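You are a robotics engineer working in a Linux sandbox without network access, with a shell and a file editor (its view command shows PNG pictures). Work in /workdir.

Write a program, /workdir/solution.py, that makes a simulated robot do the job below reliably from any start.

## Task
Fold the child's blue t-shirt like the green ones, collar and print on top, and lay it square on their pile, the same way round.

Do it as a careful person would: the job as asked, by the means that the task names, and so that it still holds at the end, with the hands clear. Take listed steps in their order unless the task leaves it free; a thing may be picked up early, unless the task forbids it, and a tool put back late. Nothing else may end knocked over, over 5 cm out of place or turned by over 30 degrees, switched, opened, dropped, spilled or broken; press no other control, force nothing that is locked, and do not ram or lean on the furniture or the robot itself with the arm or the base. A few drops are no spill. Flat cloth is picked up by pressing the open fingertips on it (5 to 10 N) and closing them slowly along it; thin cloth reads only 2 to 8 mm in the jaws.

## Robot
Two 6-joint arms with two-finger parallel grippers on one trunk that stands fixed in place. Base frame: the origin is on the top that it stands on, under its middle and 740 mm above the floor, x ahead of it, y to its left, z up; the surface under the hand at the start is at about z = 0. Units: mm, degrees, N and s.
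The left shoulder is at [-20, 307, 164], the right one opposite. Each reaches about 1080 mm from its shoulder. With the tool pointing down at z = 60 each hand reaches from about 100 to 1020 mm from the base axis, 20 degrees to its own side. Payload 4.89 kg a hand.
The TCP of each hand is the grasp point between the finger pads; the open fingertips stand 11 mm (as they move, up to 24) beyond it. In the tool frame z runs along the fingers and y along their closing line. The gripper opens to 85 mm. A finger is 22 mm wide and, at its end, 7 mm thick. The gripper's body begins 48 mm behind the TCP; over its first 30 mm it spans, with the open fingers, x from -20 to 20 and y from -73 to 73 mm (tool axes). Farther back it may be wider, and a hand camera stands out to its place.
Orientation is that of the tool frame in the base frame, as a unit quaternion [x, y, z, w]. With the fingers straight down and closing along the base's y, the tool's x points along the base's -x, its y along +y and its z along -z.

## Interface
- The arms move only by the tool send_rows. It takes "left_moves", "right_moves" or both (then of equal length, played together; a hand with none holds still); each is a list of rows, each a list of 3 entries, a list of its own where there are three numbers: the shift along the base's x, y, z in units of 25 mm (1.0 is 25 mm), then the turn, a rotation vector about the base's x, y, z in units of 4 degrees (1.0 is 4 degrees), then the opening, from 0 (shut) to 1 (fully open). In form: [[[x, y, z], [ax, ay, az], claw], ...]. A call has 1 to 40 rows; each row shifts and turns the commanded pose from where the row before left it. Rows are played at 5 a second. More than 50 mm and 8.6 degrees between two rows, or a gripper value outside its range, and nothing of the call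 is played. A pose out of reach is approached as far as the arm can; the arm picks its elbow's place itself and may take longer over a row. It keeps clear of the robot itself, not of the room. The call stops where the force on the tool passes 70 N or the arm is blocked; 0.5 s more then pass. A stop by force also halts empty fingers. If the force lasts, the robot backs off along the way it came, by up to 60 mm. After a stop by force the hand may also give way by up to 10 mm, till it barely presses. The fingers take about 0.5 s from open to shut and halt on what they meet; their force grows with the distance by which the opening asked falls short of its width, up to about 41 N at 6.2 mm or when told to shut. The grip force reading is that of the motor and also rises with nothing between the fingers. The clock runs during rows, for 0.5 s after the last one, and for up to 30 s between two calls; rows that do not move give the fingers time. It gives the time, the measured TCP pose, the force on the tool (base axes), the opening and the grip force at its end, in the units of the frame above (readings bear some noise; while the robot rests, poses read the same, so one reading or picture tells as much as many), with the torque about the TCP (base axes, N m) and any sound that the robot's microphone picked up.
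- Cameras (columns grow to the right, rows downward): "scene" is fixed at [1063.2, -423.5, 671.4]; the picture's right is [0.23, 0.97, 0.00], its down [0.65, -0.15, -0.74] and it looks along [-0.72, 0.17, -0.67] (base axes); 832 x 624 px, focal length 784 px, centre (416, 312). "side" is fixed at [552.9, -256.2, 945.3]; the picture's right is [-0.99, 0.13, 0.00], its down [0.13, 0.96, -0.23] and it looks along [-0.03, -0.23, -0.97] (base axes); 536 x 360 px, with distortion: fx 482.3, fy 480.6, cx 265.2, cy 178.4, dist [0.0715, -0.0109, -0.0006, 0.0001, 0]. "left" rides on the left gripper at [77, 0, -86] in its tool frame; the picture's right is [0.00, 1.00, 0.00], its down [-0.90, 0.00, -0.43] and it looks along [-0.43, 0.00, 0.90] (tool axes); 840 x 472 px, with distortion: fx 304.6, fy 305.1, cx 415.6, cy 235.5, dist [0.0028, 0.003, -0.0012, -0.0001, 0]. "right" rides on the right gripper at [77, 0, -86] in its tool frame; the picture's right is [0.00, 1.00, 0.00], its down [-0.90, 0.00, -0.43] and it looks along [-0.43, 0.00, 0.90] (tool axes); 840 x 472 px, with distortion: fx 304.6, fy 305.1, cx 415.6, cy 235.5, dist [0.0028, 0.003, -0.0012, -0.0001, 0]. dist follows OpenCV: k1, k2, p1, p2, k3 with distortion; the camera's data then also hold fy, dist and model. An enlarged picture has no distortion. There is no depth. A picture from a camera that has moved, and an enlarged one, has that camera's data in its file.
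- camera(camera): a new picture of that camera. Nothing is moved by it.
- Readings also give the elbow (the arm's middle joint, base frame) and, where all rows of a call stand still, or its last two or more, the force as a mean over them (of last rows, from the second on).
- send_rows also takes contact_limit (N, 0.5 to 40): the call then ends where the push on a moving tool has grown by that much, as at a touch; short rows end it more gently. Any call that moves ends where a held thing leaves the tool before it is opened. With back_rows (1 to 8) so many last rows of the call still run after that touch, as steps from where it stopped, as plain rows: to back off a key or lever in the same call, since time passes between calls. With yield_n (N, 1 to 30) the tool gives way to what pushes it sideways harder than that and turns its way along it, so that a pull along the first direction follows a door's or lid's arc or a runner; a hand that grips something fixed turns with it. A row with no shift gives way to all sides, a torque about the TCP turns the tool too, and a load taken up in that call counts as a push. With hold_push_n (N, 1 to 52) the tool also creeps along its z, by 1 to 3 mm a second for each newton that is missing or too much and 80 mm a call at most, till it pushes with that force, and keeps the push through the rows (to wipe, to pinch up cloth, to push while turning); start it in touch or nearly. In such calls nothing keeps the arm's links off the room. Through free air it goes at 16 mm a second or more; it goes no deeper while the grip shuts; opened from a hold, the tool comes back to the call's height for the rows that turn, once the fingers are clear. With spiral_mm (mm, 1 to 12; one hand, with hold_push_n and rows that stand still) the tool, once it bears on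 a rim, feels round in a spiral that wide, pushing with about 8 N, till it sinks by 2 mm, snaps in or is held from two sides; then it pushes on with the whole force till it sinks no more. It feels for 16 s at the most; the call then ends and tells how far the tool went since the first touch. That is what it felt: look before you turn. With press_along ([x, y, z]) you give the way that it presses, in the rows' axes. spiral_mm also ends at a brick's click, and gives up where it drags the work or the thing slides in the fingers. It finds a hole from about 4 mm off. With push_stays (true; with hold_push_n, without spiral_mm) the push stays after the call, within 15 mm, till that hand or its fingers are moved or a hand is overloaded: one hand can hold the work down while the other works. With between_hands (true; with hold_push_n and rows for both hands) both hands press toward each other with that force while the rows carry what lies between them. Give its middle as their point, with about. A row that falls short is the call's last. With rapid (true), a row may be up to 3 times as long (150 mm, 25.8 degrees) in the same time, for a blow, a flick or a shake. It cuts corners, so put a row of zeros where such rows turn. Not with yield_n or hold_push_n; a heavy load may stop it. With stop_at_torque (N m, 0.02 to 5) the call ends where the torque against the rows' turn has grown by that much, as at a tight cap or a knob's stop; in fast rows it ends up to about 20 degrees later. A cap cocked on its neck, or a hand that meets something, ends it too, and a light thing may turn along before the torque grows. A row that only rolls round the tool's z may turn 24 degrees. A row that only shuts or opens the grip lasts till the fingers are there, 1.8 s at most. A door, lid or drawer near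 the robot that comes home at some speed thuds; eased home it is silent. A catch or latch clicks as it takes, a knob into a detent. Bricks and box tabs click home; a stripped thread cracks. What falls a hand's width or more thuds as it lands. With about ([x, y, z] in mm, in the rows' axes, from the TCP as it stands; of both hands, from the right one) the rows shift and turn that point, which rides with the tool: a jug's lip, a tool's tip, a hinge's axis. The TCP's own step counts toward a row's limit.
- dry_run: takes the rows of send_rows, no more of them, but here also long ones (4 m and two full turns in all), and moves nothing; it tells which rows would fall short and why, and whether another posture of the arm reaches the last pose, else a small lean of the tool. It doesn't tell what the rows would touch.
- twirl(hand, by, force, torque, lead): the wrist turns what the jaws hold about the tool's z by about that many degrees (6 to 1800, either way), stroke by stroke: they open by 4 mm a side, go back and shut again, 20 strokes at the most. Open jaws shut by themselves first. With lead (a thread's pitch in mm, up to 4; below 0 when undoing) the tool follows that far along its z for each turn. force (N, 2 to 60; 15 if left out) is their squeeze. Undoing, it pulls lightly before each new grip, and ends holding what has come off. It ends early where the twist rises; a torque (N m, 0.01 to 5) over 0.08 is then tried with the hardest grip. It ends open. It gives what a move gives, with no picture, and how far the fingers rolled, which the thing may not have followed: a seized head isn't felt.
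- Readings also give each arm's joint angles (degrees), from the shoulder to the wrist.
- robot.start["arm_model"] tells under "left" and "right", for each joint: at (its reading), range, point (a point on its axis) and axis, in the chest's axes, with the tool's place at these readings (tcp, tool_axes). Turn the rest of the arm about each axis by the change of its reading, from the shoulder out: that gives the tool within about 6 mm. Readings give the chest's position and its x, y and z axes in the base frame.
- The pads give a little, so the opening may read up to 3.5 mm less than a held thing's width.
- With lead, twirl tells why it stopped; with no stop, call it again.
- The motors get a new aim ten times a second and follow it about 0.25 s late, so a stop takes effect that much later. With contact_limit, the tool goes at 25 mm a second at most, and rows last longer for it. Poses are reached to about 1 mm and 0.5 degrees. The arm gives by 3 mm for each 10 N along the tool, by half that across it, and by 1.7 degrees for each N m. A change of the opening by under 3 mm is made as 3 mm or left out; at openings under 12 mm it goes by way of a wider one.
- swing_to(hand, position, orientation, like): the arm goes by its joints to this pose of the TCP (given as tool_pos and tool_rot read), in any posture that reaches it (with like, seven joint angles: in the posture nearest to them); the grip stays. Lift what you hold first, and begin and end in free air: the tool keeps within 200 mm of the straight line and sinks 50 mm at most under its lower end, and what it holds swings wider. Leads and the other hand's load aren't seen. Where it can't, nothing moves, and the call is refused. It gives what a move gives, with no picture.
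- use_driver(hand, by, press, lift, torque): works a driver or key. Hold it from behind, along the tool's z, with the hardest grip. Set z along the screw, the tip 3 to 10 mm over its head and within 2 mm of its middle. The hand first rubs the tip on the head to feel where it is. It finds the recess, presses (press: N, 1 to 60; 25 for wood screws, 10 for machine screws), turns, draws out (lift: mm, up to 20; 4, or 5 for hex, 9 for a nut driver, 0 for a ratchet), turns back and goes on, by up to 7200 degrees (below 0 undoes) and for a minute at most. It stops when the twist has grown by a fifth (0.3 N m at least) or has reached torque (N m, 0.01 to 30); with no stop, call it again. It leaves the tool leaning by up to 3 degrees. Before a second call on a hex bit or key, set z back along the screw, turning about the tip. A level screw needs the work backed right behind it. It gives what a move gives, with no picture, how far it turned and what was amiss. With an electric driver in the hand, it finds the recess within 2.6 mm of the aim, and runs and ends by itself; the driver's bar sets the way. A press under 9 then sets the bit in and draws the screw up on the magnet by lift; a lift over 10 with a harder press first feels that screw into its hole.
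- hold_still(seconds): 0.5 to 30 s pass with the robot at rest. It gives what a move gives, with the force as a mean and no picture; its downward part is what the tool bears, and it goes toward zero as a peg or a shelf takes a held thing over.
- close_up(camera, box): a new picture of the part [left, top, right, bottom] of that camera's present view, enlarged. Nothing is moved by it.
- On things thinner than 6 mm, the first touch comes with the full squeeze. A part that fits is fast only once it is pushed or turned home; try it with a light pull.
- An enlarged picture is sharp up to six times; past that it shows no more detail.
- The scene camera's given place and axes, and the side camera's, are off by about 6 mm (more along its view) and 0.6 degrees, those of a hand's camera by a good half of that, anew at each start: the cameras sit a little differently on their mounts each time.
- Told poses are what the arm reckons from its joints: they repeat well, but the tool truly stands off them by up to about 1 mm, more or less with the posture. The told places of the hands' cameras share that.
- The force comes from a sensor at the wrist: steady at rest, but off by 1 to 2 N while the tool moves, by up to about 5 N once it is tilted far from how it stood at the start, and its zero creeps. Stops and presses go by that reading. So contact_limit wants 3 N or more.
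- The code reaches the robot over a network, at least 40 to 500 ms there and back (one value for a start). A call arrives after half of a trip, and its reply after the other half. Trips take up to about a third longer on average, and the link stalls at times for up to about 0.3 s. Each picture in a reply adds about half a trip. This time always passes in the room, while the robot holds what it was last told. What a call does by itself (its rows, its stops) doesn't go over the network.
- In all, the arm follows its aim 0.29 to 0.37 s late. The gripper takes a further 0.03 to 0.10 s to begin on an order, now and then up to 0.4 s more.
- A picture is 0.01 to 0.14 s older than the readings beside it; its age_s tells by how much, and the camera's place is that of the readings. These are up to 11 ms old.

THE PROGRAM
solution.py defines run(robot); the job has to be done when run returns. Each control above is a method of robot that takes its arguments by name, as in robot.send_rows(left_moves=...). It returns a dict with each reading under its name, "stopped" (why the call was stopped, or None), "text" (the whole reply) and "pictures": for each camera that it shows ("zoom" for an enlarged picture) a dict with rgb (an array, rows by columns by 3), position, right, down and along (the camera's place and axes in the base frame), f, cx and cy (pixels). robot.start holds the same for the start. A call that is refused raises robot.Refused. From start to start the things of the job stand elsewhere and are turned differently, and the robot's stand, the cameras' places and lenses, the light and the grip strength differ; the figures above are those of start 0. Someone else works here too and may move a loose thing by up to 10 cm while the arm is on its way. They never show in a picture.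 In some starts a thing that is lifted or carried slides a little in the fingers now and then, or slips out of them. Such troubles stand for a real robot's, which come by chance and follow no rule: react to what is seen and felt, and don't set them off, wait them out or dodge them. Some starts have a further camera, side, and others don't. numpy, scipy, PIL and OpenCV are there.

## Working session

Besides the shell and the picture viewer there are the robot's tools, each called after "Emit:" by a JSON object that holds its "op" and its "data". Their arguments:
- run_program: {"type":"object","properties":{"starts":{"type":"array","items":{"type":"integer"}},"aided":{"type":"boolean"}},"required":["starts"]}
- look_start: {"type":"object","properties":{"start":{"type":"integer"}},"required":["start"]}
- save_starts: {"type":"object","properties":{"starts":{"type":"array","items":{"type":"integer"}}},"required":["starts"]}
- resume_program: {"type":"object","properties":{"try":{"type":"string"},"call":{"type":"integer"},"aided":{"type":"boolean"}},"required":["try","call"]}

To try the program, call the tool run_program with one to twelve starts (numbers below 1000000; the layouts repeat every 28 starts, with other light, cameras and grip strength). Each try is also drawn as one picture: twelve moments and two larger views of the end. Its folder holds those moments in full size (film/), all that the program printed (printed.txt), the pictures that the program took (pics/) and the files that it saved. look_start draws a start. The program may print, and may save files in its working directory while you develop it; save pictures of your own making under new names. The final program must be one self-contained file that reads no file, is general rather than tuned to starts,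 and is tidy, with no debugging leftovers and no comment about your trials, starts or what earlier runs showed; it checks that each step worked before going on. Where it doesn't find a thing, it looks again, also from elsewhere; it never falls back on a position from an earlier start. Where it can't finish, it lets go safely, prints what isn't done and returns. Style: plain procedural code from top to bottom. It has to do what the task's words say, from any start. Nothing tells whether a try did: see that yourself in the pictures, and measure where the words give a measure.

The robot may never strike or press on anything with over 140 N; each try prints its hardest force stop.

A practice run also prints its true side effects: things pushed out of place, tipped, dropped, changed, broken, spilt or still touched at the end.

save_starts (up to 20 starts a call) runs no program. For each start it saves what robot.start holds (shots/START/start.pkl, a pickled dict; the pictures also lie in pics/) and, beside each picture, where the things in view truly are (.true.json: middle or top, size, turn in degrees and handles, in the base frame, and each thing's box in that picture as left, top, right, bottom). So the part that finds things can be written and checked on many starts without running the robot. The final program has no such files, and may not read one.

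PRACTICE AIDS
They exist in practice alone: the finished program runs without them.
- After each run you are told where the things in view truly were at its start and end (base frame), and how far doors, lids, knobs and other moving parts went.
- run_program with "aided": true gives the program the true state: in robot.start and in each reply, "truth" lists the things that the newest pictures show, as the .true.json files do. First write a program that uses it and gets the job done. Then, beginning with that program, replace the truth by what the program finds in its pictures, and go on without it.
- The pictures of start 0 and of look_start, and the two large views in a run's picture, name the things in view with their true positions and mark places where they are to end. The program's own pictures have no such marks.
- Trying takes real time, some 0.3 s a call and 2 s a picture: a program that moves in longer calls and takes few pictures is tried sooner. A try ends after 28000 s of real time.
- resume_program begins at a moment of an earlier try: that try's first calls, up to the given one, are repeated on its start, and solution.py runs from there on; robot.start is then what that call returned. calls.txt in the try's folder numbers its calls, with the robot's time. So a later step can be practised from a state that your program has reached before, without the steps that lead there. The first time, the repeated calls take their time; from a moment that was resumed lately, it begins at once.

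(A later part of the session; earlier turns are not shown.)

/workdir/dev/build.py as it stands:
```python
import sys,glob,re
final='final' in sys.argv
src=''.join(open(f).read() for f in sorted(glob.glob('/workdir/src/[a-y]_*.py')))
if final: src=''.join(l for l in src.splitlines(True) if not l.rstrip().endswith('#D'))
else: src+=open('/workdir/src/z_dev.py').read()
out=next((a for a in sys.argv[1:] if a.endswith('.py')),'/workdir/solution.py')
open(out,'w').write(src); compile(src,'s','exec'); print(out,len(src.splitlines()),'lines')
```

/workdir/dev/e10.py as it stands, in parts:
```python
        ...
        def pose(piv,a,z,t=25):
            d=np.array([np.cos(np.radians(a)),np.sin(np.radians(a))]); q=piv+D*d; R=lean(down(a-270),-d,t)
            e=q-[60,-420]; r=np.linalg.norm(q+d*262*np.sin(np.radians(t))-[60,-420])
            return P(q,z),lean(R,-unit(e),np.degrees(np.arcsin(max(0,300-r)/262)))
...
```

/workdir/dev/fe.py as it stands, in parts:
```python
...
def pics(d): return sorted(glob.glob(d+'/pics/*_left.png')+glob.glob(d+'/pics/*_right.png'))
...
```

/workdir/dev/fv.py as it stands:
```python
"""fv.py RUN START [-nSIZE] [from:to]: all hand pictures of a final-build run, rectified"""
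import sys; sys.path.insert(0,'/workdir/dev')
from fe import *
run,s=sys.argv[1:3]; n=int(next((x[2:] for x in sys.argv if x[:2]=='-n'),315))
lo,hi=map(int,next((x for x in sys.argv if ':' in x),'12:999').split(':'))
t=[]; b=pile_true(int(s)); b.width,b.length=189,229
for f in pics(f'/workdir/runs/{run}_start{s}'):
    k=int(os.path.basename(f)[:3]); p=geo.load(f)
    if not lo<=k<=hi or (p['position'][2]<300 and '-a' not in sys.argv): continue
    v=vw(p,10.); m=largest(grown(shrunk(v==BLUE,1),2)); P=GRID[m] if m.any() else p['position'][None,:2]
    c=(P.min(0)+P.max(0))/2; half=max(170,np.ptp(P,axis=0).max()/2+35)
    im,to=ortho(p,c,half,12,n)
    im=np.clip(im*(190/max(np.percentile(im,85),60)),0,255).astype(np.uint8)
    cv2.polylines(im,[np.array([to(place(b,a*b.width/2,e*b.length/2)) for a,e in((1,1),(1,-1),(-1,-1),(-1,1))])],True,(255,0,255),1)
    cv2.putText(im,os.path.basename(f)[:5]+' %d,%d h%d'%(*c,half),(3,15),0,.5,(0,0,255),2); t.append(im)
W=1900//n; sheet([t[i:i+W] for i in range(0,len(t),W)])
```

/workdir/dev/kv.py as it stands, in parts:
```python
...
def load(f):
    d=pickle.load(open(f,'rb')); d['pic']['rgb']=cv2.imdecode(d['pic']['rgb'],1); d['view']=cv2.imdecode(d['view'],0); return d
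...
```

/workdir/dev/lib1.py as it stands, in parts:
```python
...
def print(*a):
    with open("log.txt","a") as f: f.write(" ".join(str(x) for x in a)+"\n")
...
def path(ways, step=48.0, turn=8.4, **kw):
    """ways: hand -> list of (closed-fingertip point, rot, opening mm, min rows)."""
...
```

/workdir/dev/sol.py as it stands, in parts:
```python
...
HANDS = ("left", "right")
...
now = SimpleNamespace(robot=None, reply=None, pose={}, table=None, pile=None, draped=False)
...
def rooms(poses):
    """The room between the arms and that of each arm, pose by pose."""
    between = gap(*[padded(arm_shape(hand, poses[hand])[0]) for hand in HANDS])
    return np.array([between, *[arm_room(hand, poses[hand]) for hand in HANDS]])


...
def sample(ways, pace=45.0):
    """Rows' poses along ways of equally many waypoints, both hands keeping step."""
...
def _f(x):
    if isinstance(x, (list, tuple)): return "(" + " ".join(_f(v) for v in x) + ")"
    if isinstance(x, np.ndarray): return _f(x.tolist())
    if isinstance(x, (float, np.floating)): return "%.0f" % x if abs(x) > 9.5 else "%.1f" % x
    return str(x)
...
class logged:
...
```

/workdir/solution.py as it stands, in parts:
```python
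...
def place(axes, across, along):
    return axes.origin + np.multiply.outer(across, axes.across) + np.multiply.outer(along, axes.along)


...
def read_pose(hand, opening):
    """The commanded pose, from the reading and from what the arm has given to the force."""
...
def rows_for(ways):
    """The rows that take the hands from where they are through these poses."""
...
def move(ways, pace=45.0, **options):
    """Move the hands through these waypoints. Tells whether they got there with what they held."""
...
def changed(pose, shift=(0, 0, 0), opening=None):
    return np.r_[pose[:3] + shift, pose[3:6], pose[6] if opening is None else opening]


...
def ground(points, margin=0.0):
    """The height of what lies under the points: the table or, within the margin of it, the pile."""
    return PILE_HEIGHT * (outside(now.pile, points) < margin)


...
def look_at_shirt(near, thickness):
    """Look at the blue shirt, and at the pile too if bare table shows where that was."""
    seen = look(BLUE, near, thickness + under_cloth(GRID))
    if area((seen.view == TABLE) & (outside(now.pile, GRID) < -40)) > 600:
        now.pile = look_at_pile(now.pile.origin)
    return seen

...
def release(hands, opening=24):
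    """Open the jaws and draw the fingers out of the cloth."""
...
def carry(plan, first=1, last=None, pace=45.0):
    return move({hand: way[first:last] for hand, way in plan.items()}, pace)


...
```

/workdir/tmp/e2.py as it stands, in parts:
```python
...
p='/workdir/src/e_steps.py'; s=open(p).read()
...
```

View /workdir/tmp/e038.jpg

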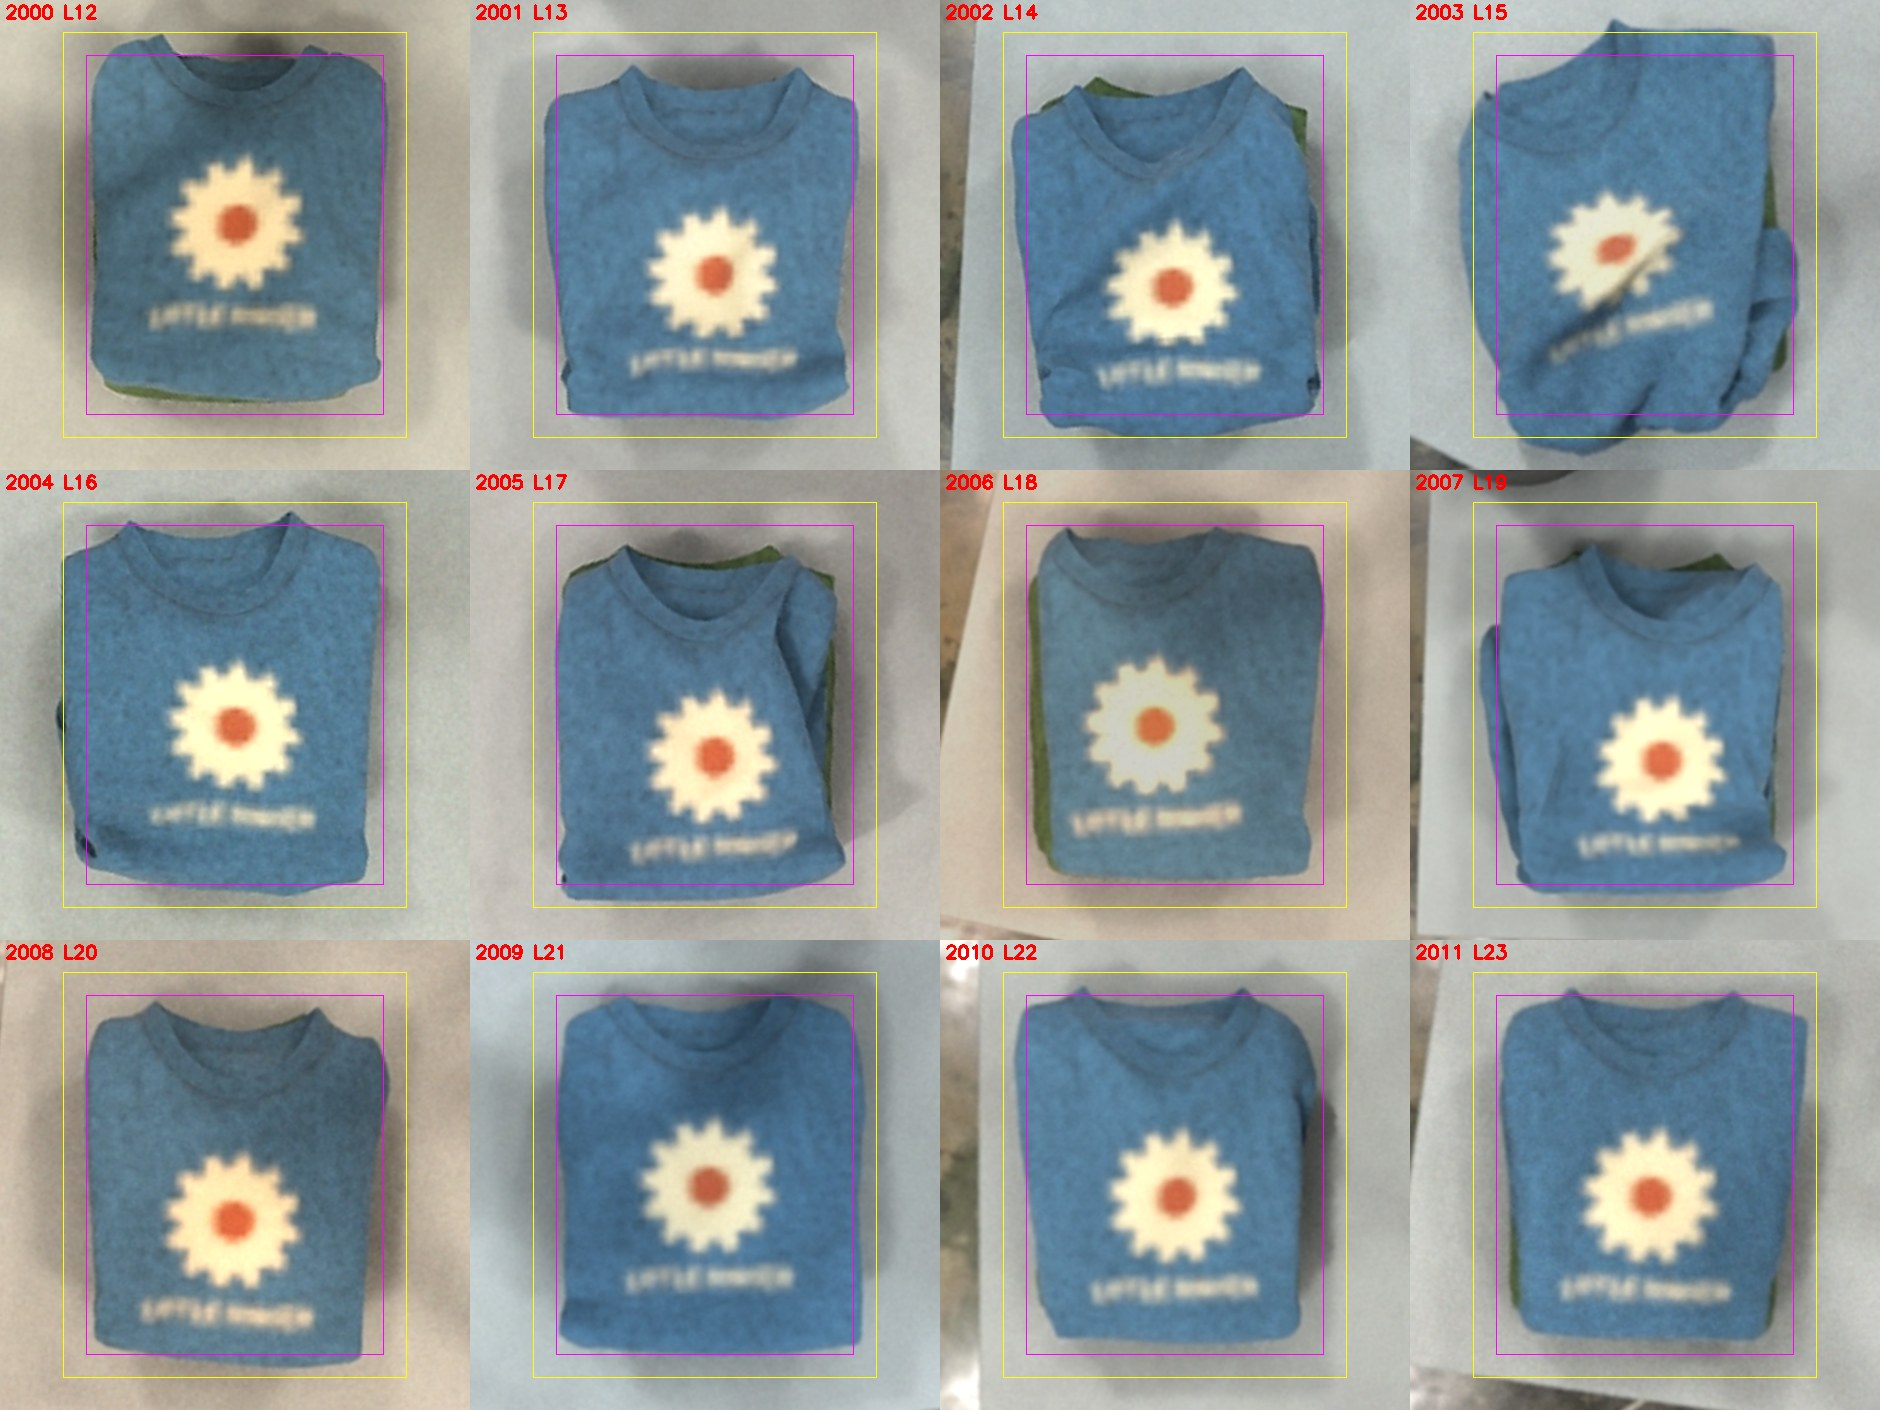

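View /workdir/tmp/m.jpg

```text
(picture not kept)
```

```bash
cd /workdir; cat dev/mock2.py; grep -l "" runs/03[4-7]_start*/log.txt | wc -l; grep -h -A3 "^drawn" runs/03[4-7]_start*/log.txt | grep -E "off([5-9]|[1-9][0-9])" | head
```

```text
import sys; sys.path.insert(0,'/workdir/dev')
from t_see import *
from scipy.spatial.transform import Rotation as Rot
import sol
V='-v' in sys.argv
LOG=[]
def nt(*a):
    LOG.append(a)
    if V: print(' ',*[sol._f(x) for x in a])
sol.note=nt; sol.keep=lambda *a:0; sol.logged=lambda r:r
def layout(n):
    f=f'/workdir/tmp/lay{n}.pkl'
    if os.path.exists(f): return pickle.load(open(f,'rb'))
    m=n if glob.glob(f'/workdir/runs/00[67]_start{n}') else 20 if n==22 else 7
    pics=[geo.load(f) for f in sorted(glob.glob(f'/workdir/runs/00[67]_start{m}/pics/00[2356]_[lr]*.png'))]
    v=np.zeros(GRID.shape[:2],np.uint8)
    for p in pics: v=merged(v,vw(p,0.))
    table=fit_table(v); b,g=truth(n)
    pile=frame(np.mean([x['centre'][:2] for x in g],0),g[-1]['yaw']+90) if g else frame((126,-210),144)
    pile.width,pile.length=185,224
    heap=None
    if n==2:
        now.table=table; p=min(pics,key=lambda p:np.linalg.norm(p['position'][:2]-b['centre'][:2]-np.array([60,0]))); s=seen_of(vw(p,12.)); heap=(s.points,s.print)
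    r=dict(table=table,pile=pile,c=np.array(b['own_corners'])[2:,:2],heap=heap); pickle.dump(r,open(f,'wb')); return r
def ax(c): return frame(c.mean(0),angle_of(c[1]-c[0]))
def cells(p): return np.round((np.asarray(p)-[-150,-900])/2).astype(int)
def poly(v,pts,c): cv2.fillPoly(v,[cells(pts)[:,::-1].astype(np.int32)],int(c))
def sym(h): h=np.array(h,float); return np.vstack([h,h[::-1]*[-1,1]])
def rect(b): return [place(b,a*b.width/2,d*b.length/2) for a,d in((1,1),(1,-1),(-1,-1),(-1,1))]
def daisy(v,p): cv2.circle(v,tuple(int(x) for x in cells(p)[::-1]),18,PRINT,-1)
FULL=[(157,0),(157,255),(205,258),(240,325),(135,385),(50,430),(0,415)]; STRIP=[(77,0),(90,400),(50,430),(0,415)]
class R:
    class Refused(Exception): pass
    def __init__(s,n):
        s.start=pickle.load(open(f'/workdir/shots/{n}/start.pkl','rb')); s.r=dict(s.start); s.L=layout(n); s.stage=0; s.rooms={}; s.rows=0; s.pics=0; s.prev=None
    def view(s):
        s.pics+=1
        v=np.full(GRID.shape[:2],OTHER,np.uint8); L=s.L; poly(v,rect(L['table']),TABLE); poly(v,rect(L['pile']),GREEN); daisy(v,place(L['pile'],0,-42))
        if s.stage==0:
            L2=layout(2)
            for pts,c in zip(L2['heap'],(BLUE,PRINT)):
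                m=np.zeros(v.shape,bool); q=cells(place(ax(L['c']),*measure(ax(L2['c']),pts))); m[q[:,0],q[:,1]]=1; v[shrunk(grown(m,1),1)]=c
            return v
        site=s.site; P=lambda h:place(site,*np.array(h,float).T)
        if s.stage==1: poly(v,P(sym([(147,site.lead),(155,site.lead+190),(220,site.lead+220),(200,site.lead+255),(0,site.lead+255)])),BLUE); daisy(v,place(site,0,site.lead+230))
        if s.stage==2: poly(v,P(sym(FULL)),BLUE)
        if s.stage==3: poly(v,P(FULL+[(-u,w) for u,w in STRIP[::-1]]),BLUE)
        if s.stage==4: poly(v,P(sym([(87,20),(94,230),(50,260),(0,245)] if sol.now.pose['left'][6]==0 else STRIP)),BLUE)
        if s.stage==5: poly(v,P(sym([(85,200-170*site.draped),(90,428-170*site.draped)])),BLUE)
        if s.stage>=6:
            b=L['pile']; w=[70 if s.stage<k else 92 for k in (7,8)]; poly(v,place(b,np.array([-92,92,w[0],-w[1]]),np.array([-112,-112,112,112])),BLUE); daisy(v,place(b,0,-22))
        return v
    def dry_run(s,**kw):
        assert all(len(v)<=40 for v in kw.values()); json.dumps(kw); return {'text':'every row is in reach'}
    def camera(s,**kw): return {'pictures':{'scene':None}}
    def send_rows(s,**kw):
        r=dict(s.r); fr=sys._getframe(2); who=fr.f_code.co_name
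        for h in HANDS:
            rows=kw.get(h+'_moves')
            if not rows: continue
            assert 1<=len(rows)<=40; json.dumps(rows)
            if 'contact_limit' in kw: rows=rows[:-2]
            for d,a,g in rows:
                assert np.linalg.norm(d)<=2 and np.linalg.norm(a)*4<=8.6 and 0<=g<=1,(d,a,g,who)
                r[h+'_tool_pos']=(np.array(r[h+'_tool_pos'])+np.array(d)*25).round(2).tolist()
                r[h+'_tool_rot']=(Rot.from_rotvec(np.radians(np.array(a)*4))*Rot.from_quat(r[h+'_tool_rot'])).as_quat().tolist()
                r[h+'_width']=max(85*g,3)
            n=len(rows)
        if who=='release': s.stage+=1
        r['stopped']='touch' if 'contact_limit' in kw else None
        s.rows+=n; r['time']+=0.6+0.2*n; s.r=r; r['left_ft_force']=r['right_ft_force']=[0,0,7 if 'hold_push_n' in kw else 0]; return r
_move=sol.move
def mv(ways,pace=45.,**o):
    r=now.robot; who=sys._getframe(1).f_code.co_name; k=len(next(iter(ways.values())))
    sm=sample({h:[now.pose[h],*ways.get(h,[now.pose[h]]*k)] for h in HANDS})
    key=(r.stage,'tr' if who=='travel' else 'op'); r.rooms[key]=min(r.rooms.get(key,99),rooms(sm).min())
    ok=_move(ways,pace,**o)
    if who=='release': r.stage+=1
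    return ok
sol.move=mv
sol.top_view=lambda h,z: now.robot.view()
_sp=sol.spread_shirt; _lo=sol.lay_out
def lo(plan):
    now.robot.site=sys._getframe(1).f_locals.get('chosen') or now.robot.site; now.robot.__dict__.setdefault('op1',[(h[0],int(np.linalg.norm(w[0][4:6])),int(w[0][2])) for h,w in plan.items()]); return _lo(plan)
sol.lay_out=lo
if __name__=='__main__':
  layout(2)
  for n in [int(a) for a in sys.argv[1:] if a[0]!='-'] or range(28):
    r=R(n); LOG.clear(); t=time.process_time(); sol.run(r)
    print(n,'st',r.stage,'site',sol._f([r.site.origin,r.site.angle,int(r.site.draped),r.site.lead]),'T%.0f cpu%.0f pics%d'%(r.r['time'],time.process_time()-t,r.pics),'op',[int(r.rooms.get((k,'op'),99)) for k in range(8)],'tr',[int(r.rooms.get((k,'tr'),99)) for k in range(8)],'plans',[int(a[1]) for a in LOG if a[0]=='plan'][-8:],'hands',[len(a)-2 for a in LOG if a[0]=='plan'][-4:],'op1',r.op1,flush=True)
36
```

```bash
cd /workdir; export OMP_NUM_THREADS=1 OPENBLAS_NUM_THREADS=1; for s in 2005 2007; do awk '{printf "%s:%s:%s  ", $1,$2,substr($4,1,3)}' runs/038_start$s/calls.txt; echo; done;  python dev/fv.py 038 2007 -n380 25:999; cp tmp/m.jpg tmp/a.jpg; python dev/fv.py 038 2005 -n470 25:999
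```

```text
1:2.7:sen  2:3.0:cam  3:3.6:cam  4:5.6:sen  5:5.8:cam  6:6.3:cam  7:10.0:sen  8:10.2:cam  9:13.2:sen  10:13.5:cam  11:49.8:sen  12:50.0:dry  13:51.8:sen  14:52.0:cam  15:52.7:cam  16:54.4:sen  17:56.0:sen  18:57.6:sen  19:60.1:sen  20:64.9:sen  21:68.2:sen  22:72.1:sen  23:74.0:sen  24:82.2:sen  25:82.4:cam  26:87.5:sen  27:87.7:cam  28:88.3:cam  29:90.1:sen  30:91.6:sen  31:97.8:sen  32:100.5:sen  33:102.7:sen  34:106.8:sen  35:108.6:sen  36:112.2:sen  37:112.4:cam  38:117.7:sen  39:118.0:dry  40:119.7:sen  41:119.9:cam  42:120.5:cam  43:122.3:sen  44:123.8:sen  45:130.3:sen  46:134.8:sen  47:136.7:sen  48:141.5:sen  49:141.7:cam  50:146.5:sen  51:146.7:dry  52:148.4:sen  53:148.8:cam  54:149.4:cam  55:151.1:sen  56:152.5:sen  57:163.5:sen  58:168.3:sen  59:170.1:sen  60:173.9:sen  61:174.2:cam  62:186.1:sen  63:186.3:cam  64:186.8:cam  65:188.6:sen  66:190.1:sen  67:197.2:sen  68:202.8:sen  69:204.7:sen  70:211.1:sen  71:211.3:cam  72:226.4:sen  73:226.7:dry  74:228.5:sen  75:228.7:cam  76:229.3:cam  77:231.1:sen  78:232.5:sen  79:234.2:sen  80:237.2:sen  81:246.1:sen  82:247.2:sen  83:247.5:cam  84:248.1:cam  85:253.4:sen  86:255.2:sen  87:261.8:sen  88:262.1:cam  89:264.3:sen  
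1:2.7:sen  2:2.7:cam  3:3.0:cam  4:4.8:sen  5:4.9:cam  6:5.2:cam  7:8.5:sen  8:8.5:cam  9:11.8:sen  10:11.8:cam  11:19.6:sen  12:19.7:dry  13:21.3:sen  14:21.4:cam  15:21.7:cam  16:23.3:sen  17:24.7:sen  18:26.2:sen  19:28.2:sen  20:35.4:sen  21:40.7:sen  22:43.8:sen  23:47.5:sen  24:49.5:sen  25:52.4:sen  26:52.4:cam  27:54.5:sen  28:54.6:cam  29:59.3:sen  30:59.3:cam  31:59.6:cam  32:61.2:sen  33:62.6:sen  34:68.8:sen  35:71.1:sen  36:72.8:sen  37:76.8:sen  38:78.6:sen  39:82.0:sen  40:82.1:cam  41:87.1:sen  42:87.2:cam  43:87.5:cam  44:89.0:sen  45:90.4:sen  46:91.9:sen  47:94.5:sen  48:98.1:sen  49:99.6:sen  50:104.4:sen  51:106.2:sen  52:109.6:sen  53:109.7:cam  54:114.1:sen  55:114.1:cam  56:114.4:cam  57:116.0:sen  58:117.4:sen  59:119.0:sen  60:121.6:sen  61:125.1:sen  62:126.7:sen  63:131.4:sen  64:133.4:sen  65:136.9:sen  66:136.9:cam  67:142.2:sen  68:142.2:dry  69:143.8:sen  70:143.9:cam  71:144.2:cam  72:145.8:sen  73:147.2:sen  74:148.8:sen  75:150.7:sen  76:157.3:sen  77:160.2:sen  78:161.6:sen  79:165.3:sen  80:167.1:sen  81:170.6:sen  82:170.6:cam  83:172.6:sen  84:172.7:cam  85:177.0:sen  86:177.0:cam  87:177.4:cam  88:178.9:sen  89:180.3:sen  90:181.9:sen  91:188.7:sen  92:191.9:sen  93:193.5:sen  94:198.2:sen  95:200.0:sen  96:203.4:sen  97:203.5:cam  98:207.9:sen  99:207.9:cam  100:208.2:cam  101:209.8:sen  102:211.1:sen  103:212.7:sen  104:218.8:sen  105:222.4:sen  106:223.9:sen  107:228.7:sen  108:230.5:sen  109:233.9:sen  110:234.0:cam  111:241.6:sen  112:241.7:dry  113:243.3:sen  114:243.3:cam  115:243.6:cam  116:245.2:sen  117:246.5:sen  118:252.7:sen  119:255.4:sen  120:257.2:sen  121:263.3:sen  122:263.3:cam  123:272.2:sen  124:272.2:dry  125:273.9:sen  126:273.9:cam  127:274.2:cam  128:275.8:sen  129:277.1:sen  130:278.7:sen  131:284.9:sen  132:287.6:sen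  133:289.4:sen  134:297.5:sen  135:297.5:cam  136:302.4:sen  137:302.5:cam  138:302.8:cam  139:304.3:sen  140:305.7:sen  141:307.2:sen  142:314.2:sen  143:319.7:sen  144:321.5:sen  145:325.7:sen  146:325.8:cam  147:338.3:sen  148:338.4:dry  149:340.0:sen  150:340.1:cam  151:340.4:cam  152:341.9:sen  153:343.3:sen  154:344.9:sen  155:346.8:sen  156:349.5:sen  157:358.3:sen  158:360.0:sen  159:360.1:cam  160:360.3:cam  161:365.4:sen  162:367.2:sen  163:374.0:sen  164:374.1:cam  165:376.0:sen  
```

View /workdir/tmp/a.jpg

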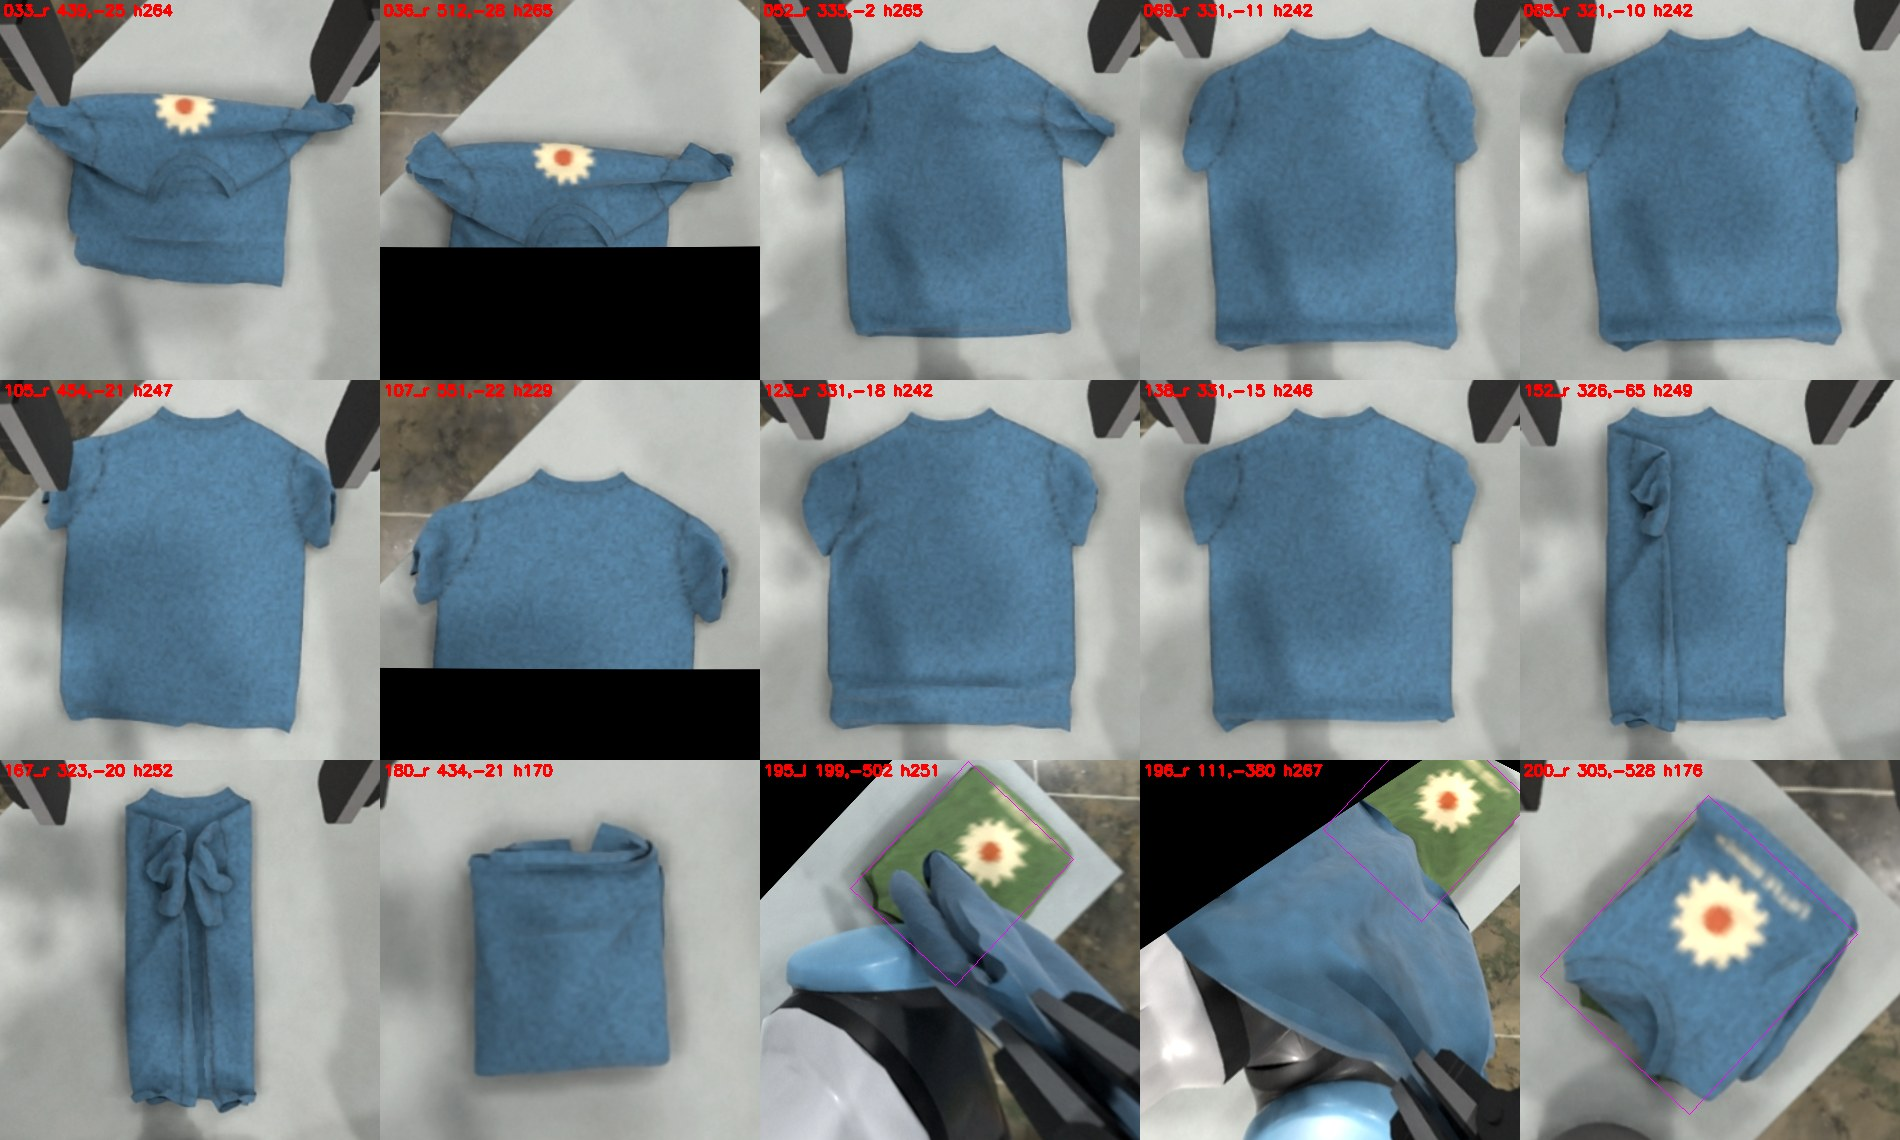

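View /workdir/tmp/m.jpg

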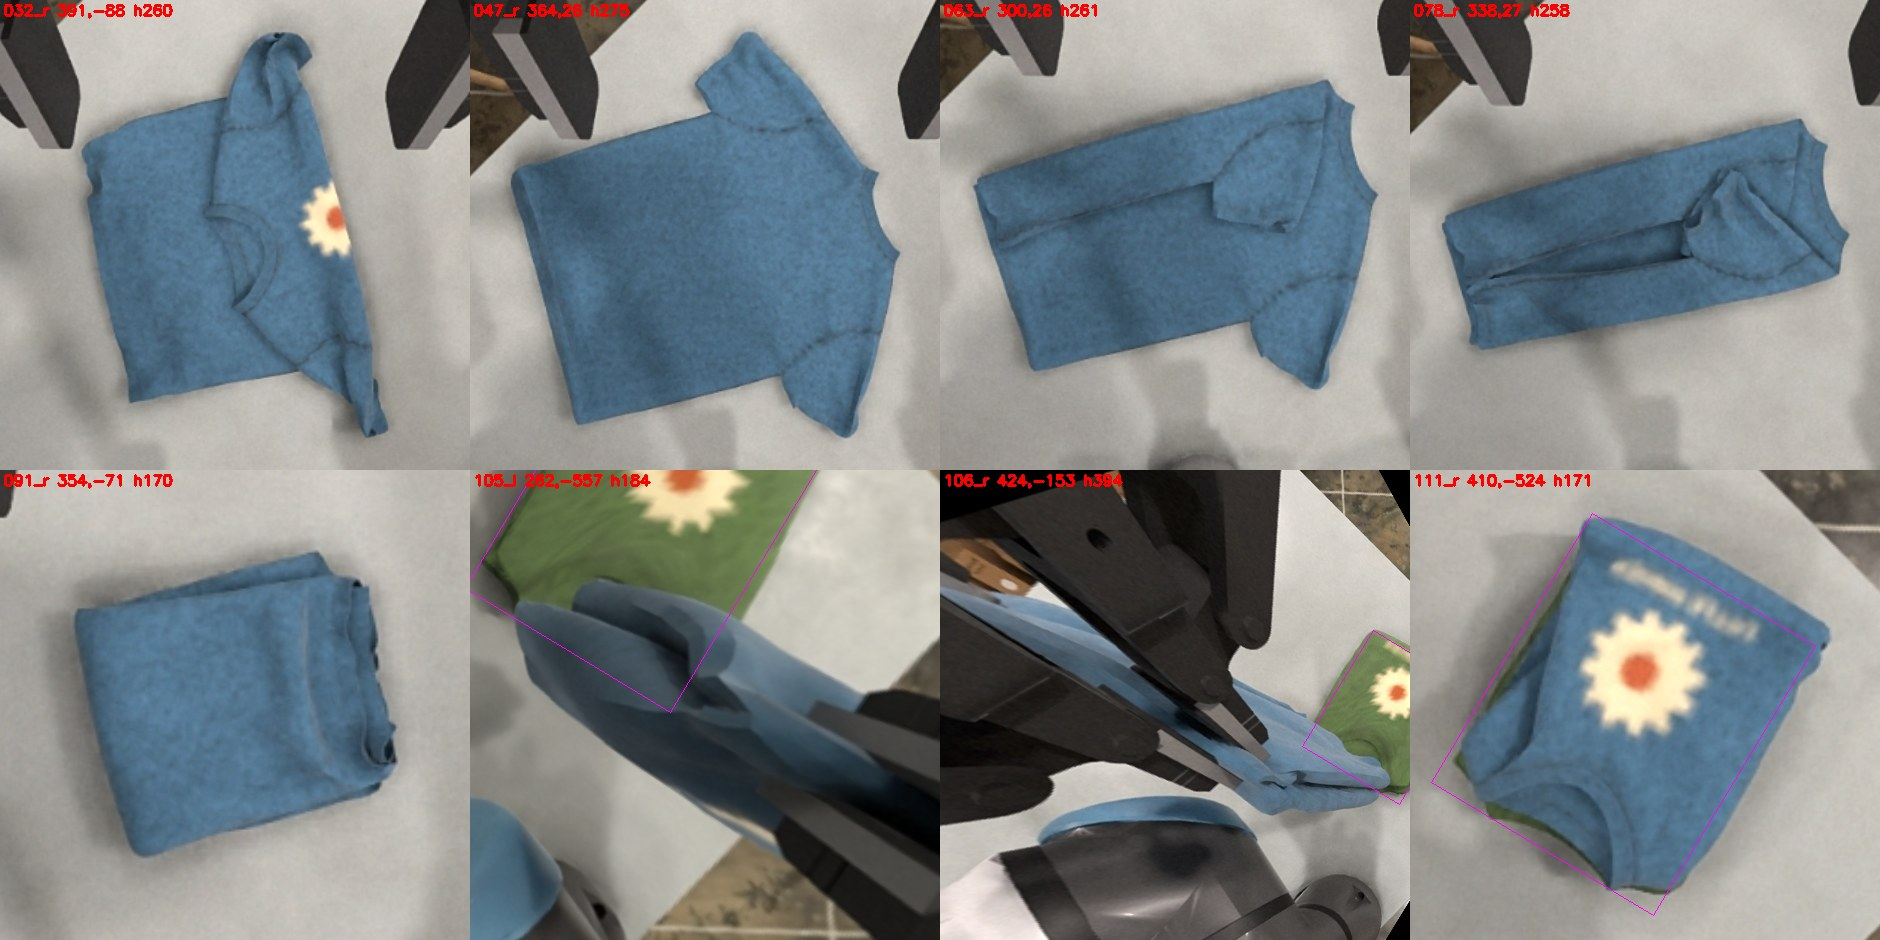

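```bash
cd /workdir; export OMP_NUM_THREADS=1 OPENBLAS_NUM_THREADS=1; cat > dev/rp.py <<'E'
"""rp.py RUN START: replay the program on the recorded pictures, moves mocked"""
import sys; sys.path.insert(0,'/workdir/dev')
from fe import *
from scipy.spatial.transform import Rotation as Rot
import sol
sol.keep=lambda *a:0; sol.logged=lambda r:r
class R:
    class Refused(Exception): pass
    def __init__(s,d,n):
        s.start=pickle.load(open(f'/workdir/shots/{n%28}/start.pkl','rb')); s.r=dict(s.start); s.fs=[f for f in pics(d) if '/000_' not in f]
    def dry_run(s,**kw): return {'text':'ok'}
    def camera(s,camera):
        if not s.fs: raise SystemExit('no more pictures')
        f=s.fs.pop(0); p=geo.load(f)
        if camera not in os.path.basename(f): raise SystemExit('diverged at '+f)
        exp=np.array(s.r[camera+'_tool_pos'])+Rot.from_quat(s.r[camera+'_tool_rot']).apply([77,0,-86])
        print('  pic',os.path.basename(f),'off %.0f'%np.linalg.norm(exp-p['position']),sys._getframe(2).f_code.co_name); return {'pictures':{camera:p}}
    def send_rows(s,**kw):
        r=dict(s.r)
        for h in HANDS:
            rows=kw.get(h+'_moves')
            if not rows: continue
            if 'contact_limit' in kw: rows=rows[:-2]
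            for d,a,g in rows:
                r[h+'_tool_pos']=(np.array(r[h+'_tool_pos'])+np.array(d)*25).round(2).tolist()
                r[h+'_tool_rot']=(Rot.from_rotvec(np.radians(np.array(a)*4))*Rot.from_quat(r[h+'_tool_rot'])).as_quat().tolist()
                r[h+'_width']=max(85*g,3)
        r['stopped']='touch' if 'contact_limit' in kw else None
        s.r=r; r['left_ft_force']=r['right_ft_force']=[0,0,7 if 'hold_push_n' in kw else 0]; return r
_move=sol.move
def mv(ways,pace=45.,**o):
    who=sys._getframe(1).f_code.co_name; k=len(next(iter(ways.values())))
    if who=='carry':
        sm=sample({h:[now.pose[h],*ways.get(h,[now.pose[h]]*k)] for h in HANDS},pace); rm=rooms(sm)
        print('  carry',sys._getframe(2).f_code.co_name,len(sm['left'])-1,'rows; rooms',rm.min(1).round(),'at',rm.argmin(1),'end',rm[:,-1].round(),*[sol._f(w[-1]) for w in ways.values()])
    return _move(ways,pace,**o)
sol.move=mv
if __name__=='__main__':
    run,s=sys.argv[1:3]; sol.run(R(f'/workdir/runs/{run}_start{s}',int(s)))
E
(python dev/rp.py 038 2003 > tmp/rp2003.txt 2>&1 &  python dev/rp.py 038 2007 > tmp/rp2007.txt 2>&1; wait); grep -v "dry\|still " tmp/rp2003.txt | cut -c1-220; grep -E "spread|hem|diverg|strip|packet" tmp/rp2007.txt
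```

```text
  pic 002_left.png off 1 survey
  pic 003_right.png off 1 survey
  pic 006_left.png off 1 survey
  pic 007_right.png off 1 survey
  table (-153 -377) 44 714 1614
  pic 009_right.png off 1 view_from
  pile (370 -13) -108 190 229
  pic 012_left.png off 1 view_from
  plan 15 (left (292 258 10 -83 0.0 0.0 44) (200 180 54 60 0.0 0.0 0.0)) (right (190 45 10 21 0.0 0.0 44) (570 -34 54 60 0.0 0.0 0.0))
  site (202 -244) 60 19 True 130
  pic 017_left.png off 2 still_there
  pic 018_right.png off 1 still_there
  carry lay_out 23 rows; rooms [45. 27. 51.] at [23  0  0] end [ 45.  49. 186.] (83 -111 365 60 0.0 0.0 0.0) (377 -281 365 60 0.0 0.0 0.0)
  carry lay_out 15 rows; rooms [ 20.  18. 176.] at [0 1 0] end [280.  50. 199.] (197 181 54 60 0.0 0.0 0.0) (573 -36 54 60 0.0 0.0 0.0)
  pic 033_left.png off 1 view_from
  hem (232 -126) 58 270 1.0 -13
  plan 10 (right (140 -55 4.0 -32 0.0 0.0 28) (94 -169 8.0 -30 -3.5 -1.9 0.0)) (left (336 -179 8.7 -32 0.0 0.0 28) (321 -300 8.0 -30 0.0 0.0 0.0))
  pic 036_right.png off 0 still_there
  pic 037_left.png off 1 still_there
  carry lay_out 10 rows; rooms [ 10. 113.  11.] at [10  0  0] end [ 10. 180. 174.] (252 69 283 -30 0.0 0.0 0.0) (448 -44 283 -30 0.0 0.0 0.0)
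  carry lay_out 15 rows; rooms [23. 73. 18.] at [ 2 15 15] end [62. 73. 18.] (91 -168 8.0 -30 -3.5 -1.9 0.0) (324 -302 8.0 -30 0.0 0.0 0.0)
  pic 052_right.png off 1 view_from
  hem (210 -238) 62 305 1.0 -6.0
  spread (210 -238) 63 417 (377 402) -230 227 128828
  beyond -1 75
  beyond -1 141
  plan 15 (right (96 -148 4.0 63 0.0 0.0 28) (196 -200 16 63 -35 18 0.0)) (left (164 147 4.0 -117 0.0 0.0 28) (384 33 58 -117 -35 18 0.0))
  pic 057_right.png off 2 still_there
  pic 058_left.png off 2 still_there
  carry fold_side 18 rows; rooms [193.  32.  17.] at [15  0  8] end [193. 170.  62.] (196 -200 16 63 -35 18 0.0) (384 33 58 -117 -35 18 0.0)
  pic 068_right.png off 4 view_from
  body (202 -228) 60
  beyond -1 -12
  beyond -1 7.9
  beyond 1 75
  beyond 1 137
  plan 15 (right (340 -275 4.0 60 0.0 0.0 28) (243 -219 16 60 31 -22 0.0)) (left (536 -76 4.0 60 0.0 0.0 28) (324 45 58 60 35 -20 0.0))
  pic 073_right.png off 3 still_there
  pic 074_left.png off 3 still_there
  carry fold_side 18 rows; rooms [98. 54. 18.] at [15 18 12] end [101.  54.  20.] (243 -219 16 60 31 -22 0.0) (324 45 58 60 35 -20 0.0)
  pic 083_right.png off 3 view_from
  body (208 -227) 61
  beyond 1 6.5
  beyond 1 5.7
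  strip (208 -241) 61 423
  plan -5.2 (left (265 -259 5.0 -29 -15 8.4 36) (344 -97 62 -29 -34 -12 0.0)) (right (167 -205 5.0 -29 32 -18 36) (246 -43 62 -38 -4.1 -26 0.0))
  pic 086_left.png off 2 still_there
  pic 087_right.png off 3 still_there
  carry draw_off_pile 12 rows; rooms [18. 25. 19.] at [12 12  0] end [18. 25. 82.] (270 -250 250 -29 -15 15 0.0) (172 -196 250 -33 9.3 -1.7 0.0)
  pic 093_left.png off 2 glance
  pic 094_right.png off 3 glance
  drawn (-19 98)
  pic 096_left.png off 3 glance
  pic 097_right.png off 2 glance
  drawn (-21 93)
  carry draw_off_pile 17 rows; rooms [10. 22. 75.] at [17  0  2] end [ 10. 199. 122.] (371 -5.5 62 -29 -34 -12 0.0) (273 48 62 -38 -4.1 -26 0.0)
  pic 104_right.png off 3 view_from
  strip (211 -241) 66 338
  plan -4.3 (left (273 -257 5.0 -204 -33 15 41) (275 -243 20 -204 -28 -11 0.0)) (right (162 -204 5.0 -24 -17 7.5 41) (160 -196 20 -29 -13 -32 0.0))
  pic 107_left.png off 2 still_there
  pic 108_right.png off 4 still_there
  carry draw_off_pile 12 rows; rooms [18. 24. 16.] at [ 0 12  0] end [19. 24. 89.] (277 -248 250 -204 -13 16 0.0) (166 -195 250 -28 -0.4 0.1 0.0)
  pic 115_left.png off 3 glance
  pic 116_right.png off 3 glance
  drawn (-42 2.7)
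  carry draw_off_pile 14 rows; rooms [10. 24. 23.] at [14  0  8] end [10. 32. 38.] (237 -223 20 -204 -28 -11 0.0) (123 -176 20 -29 -13 -32 0.0)
  pic 121_right.png off 4 view_from
  strip (153 -281) 67 235
  packet (142 -285) 71 171 236 62 198 41120
  plan -12 (left (203 -290 10 -199 -18 6.1 40) (458 63 62 -174 -19 -20 0.0)) (right (90 -252 10 -19 47 -16 40) (344 99 62 -16 6.8 -29 0.0))
  rest ()
  pic 126_left.png off 1 still_there
  pic 127_right.png off 3 still_there
  carry lay_on_pile 33 rows; rooms [18. 21. 17.] at [26 33  1] end [ 20.  21. 216.] (399 -172 306 -198 -19 8.6 0.0) (286 -134 306 -22 -3.7 -12 0.0)
diverged at /workdir/runs/038_start2003/pics/136_right.png
  hem (321 -12) -6.1 282 1.0 -12
  hem (135 -19) 0.8 300 1.0 -9.3
  spread (135 -19) 3.7 395 (375 371) -228 231 131300
  hem (135 -19) 0.8 300 1.0 -9.3
  hem (133 -19) -0.4 302 1.0 -10
  spread (133 -19) 0.7 402 (370 378) -194 184 125932
  hem (133 -19) -0.4 302 1.0 -10
  hem (126 -20) -1.0 299 1.0 -15
  spread (126 -20) 1.2 401 (366 373) -196 186 125980
  hem (126 -20) -1.0 299 1.0 -15
  hem (252 -8.0) -3.2 288 1.0 -4.5
  hem (130 -19) -1.9 304 1.0 -8.6
  spread (130 -19) -0.5 404 (365 377) -194 186 125760
  hem (130 -19) -1.9 304 1.0 -8.6
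  hem (128 -26) 3.5 299 1.0 -2.7
  spread (128 -26) 1.8 412 (379 385) -193 190 128044
  strip (121 -26) 1.2 417
  strip (331 -23) 1.0 206
  packet (328 -24) 3.9 168 216 2.3 171 34128
```

```bash
cd /workdir; export OMP_NUM_THREADS=1 OPENBLAS_NUM_THREADS=1; cp solution.py final_038.py; grep -H "^spread" runs/03[0-7]_start*/log.txt | awk -F: '{c[$1]++; l[$1]=l[$1] "\n   " $2} END{for(k in c) if(c[k]>1) print k, l[k]}'
cat > dev/mkres.py <<'E'
import sys; sys.path.insert(0,'/workdir/dev')
from rp import *
import base64
def grab(plan,body,aim):
    fr=sys._getframe(1).f_locals
    pickle.dump(dict(plan=plan,body=body,aim=aim,axes=fr['axes'],table=now.table,pile=now.pile),open('/workdir/tmp/st2003.pkl','wb')); raise SystemExit
sol.draw_off_pile=grab
sol.run(R('/workdir/runs/038_start2003',2003))
E
python dev/mkres.py > /dev/null; ls -la tmp/st2003.pkl
```

```text
runs/034_start1234/log.txt 
   spread (198 256) -56 397 (385 357) -205 248 125784
   spread (197 255) -59 424 (392 396) -207 200 137584
runs/033_start1162/log.txt 
   spread (285 219) -73 402 (386 374) -220 246 130760
   spread (280 227) -74 429 (396 403) -206 196 136416
runs/033_start1150/log.txt 
   spread (203 262) -54 390 (377 353) -205 250 122160
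   spread (204 265) -59 417 (386 393) -196 188 132808
runs/032_start1121/log.txt 
   spread (132 -18) 6.9 340 (365 302) -193 257 112920
   spread (130 -18) 0.9 418 (386 389) -188 189 131064
-rw-r--r-- 1 agent agent 2800 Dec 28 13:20 tmp/st2003.pkl
```

```bash
cd /workdir; export OMP_NUM_THREADS=1 OPENBLAS_NUM_THREADS=1; cat > dev/res2003.py <<'E'
import base64,subprocess,sys
subprocess.run(['python','/workdir/dev/build.py'])
blob=base64.b64encode(open('/workdir/tmp/st2003.pkl','rb').read()).decode()
open('/workdir/solution.py','a').write('''
def run(robot):
    import pickle,base64
    S=pickle.loads(base64.b64decode("%s"))
    robot=logged(robot)
    now.robot, now.reply, now.pile, now.draped, now.table = robot, robot.start, S["pile"], True, S["table"]
    plan,body,aim=S["plan"],S["body"],S["aim"]
    top = np.argmax(plan["left"][:, 2]) + 1
    now.pose={h:plan[h][top-1].copy() for h in HANDS}
    print([(now.pose[h].round(),read_pose(h,0).round(),now.reply[h+"_width"]) for h in HANDS])
'''%blob+open(sys.argv[1]).read())
E
cat > tmp/tail1.py <<'E'
    move({hand: [changed(now.pose[hand], (0, 0, 6.5))] for hand in HANDS}, pace=12)
    error=np.array([-21,93.])
    for way in plan.values():
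        way[top:, :2] += np.outer(np.linspace(0, 1, len(way) - top), place(body, *error.clip(-70, 140)) - body.origin)
        way[top:, 2] = np.maximum(way[top:, 2], ground(way[top:, :2], 25) + 20)
    poses=sample({h:[now.pose[h],*plan[h][top:]] for h in HANDS},35)
    print("rooms",rooms(poses).round())
    print("DRY",now.robot.dry_run(**rows_for({h:p[1:] for h,p in poses.items()}))["text"])
    print("kept",carry(plan, top, pace=35))
    print(now.reply["text"])
    print([(plan[h][-1].round(),read_pose(h,0).round(),now.reply[h+"_width"]) for h in HANDS])
    robot.camera(camera="scene")
    release(plan)
    seen = look_at_shirt(place(body, 0, 130), 15)
E
python dev/res2003.py tmp/tail1.py
```

```text
/workdir/solution.py 1365 lines
```

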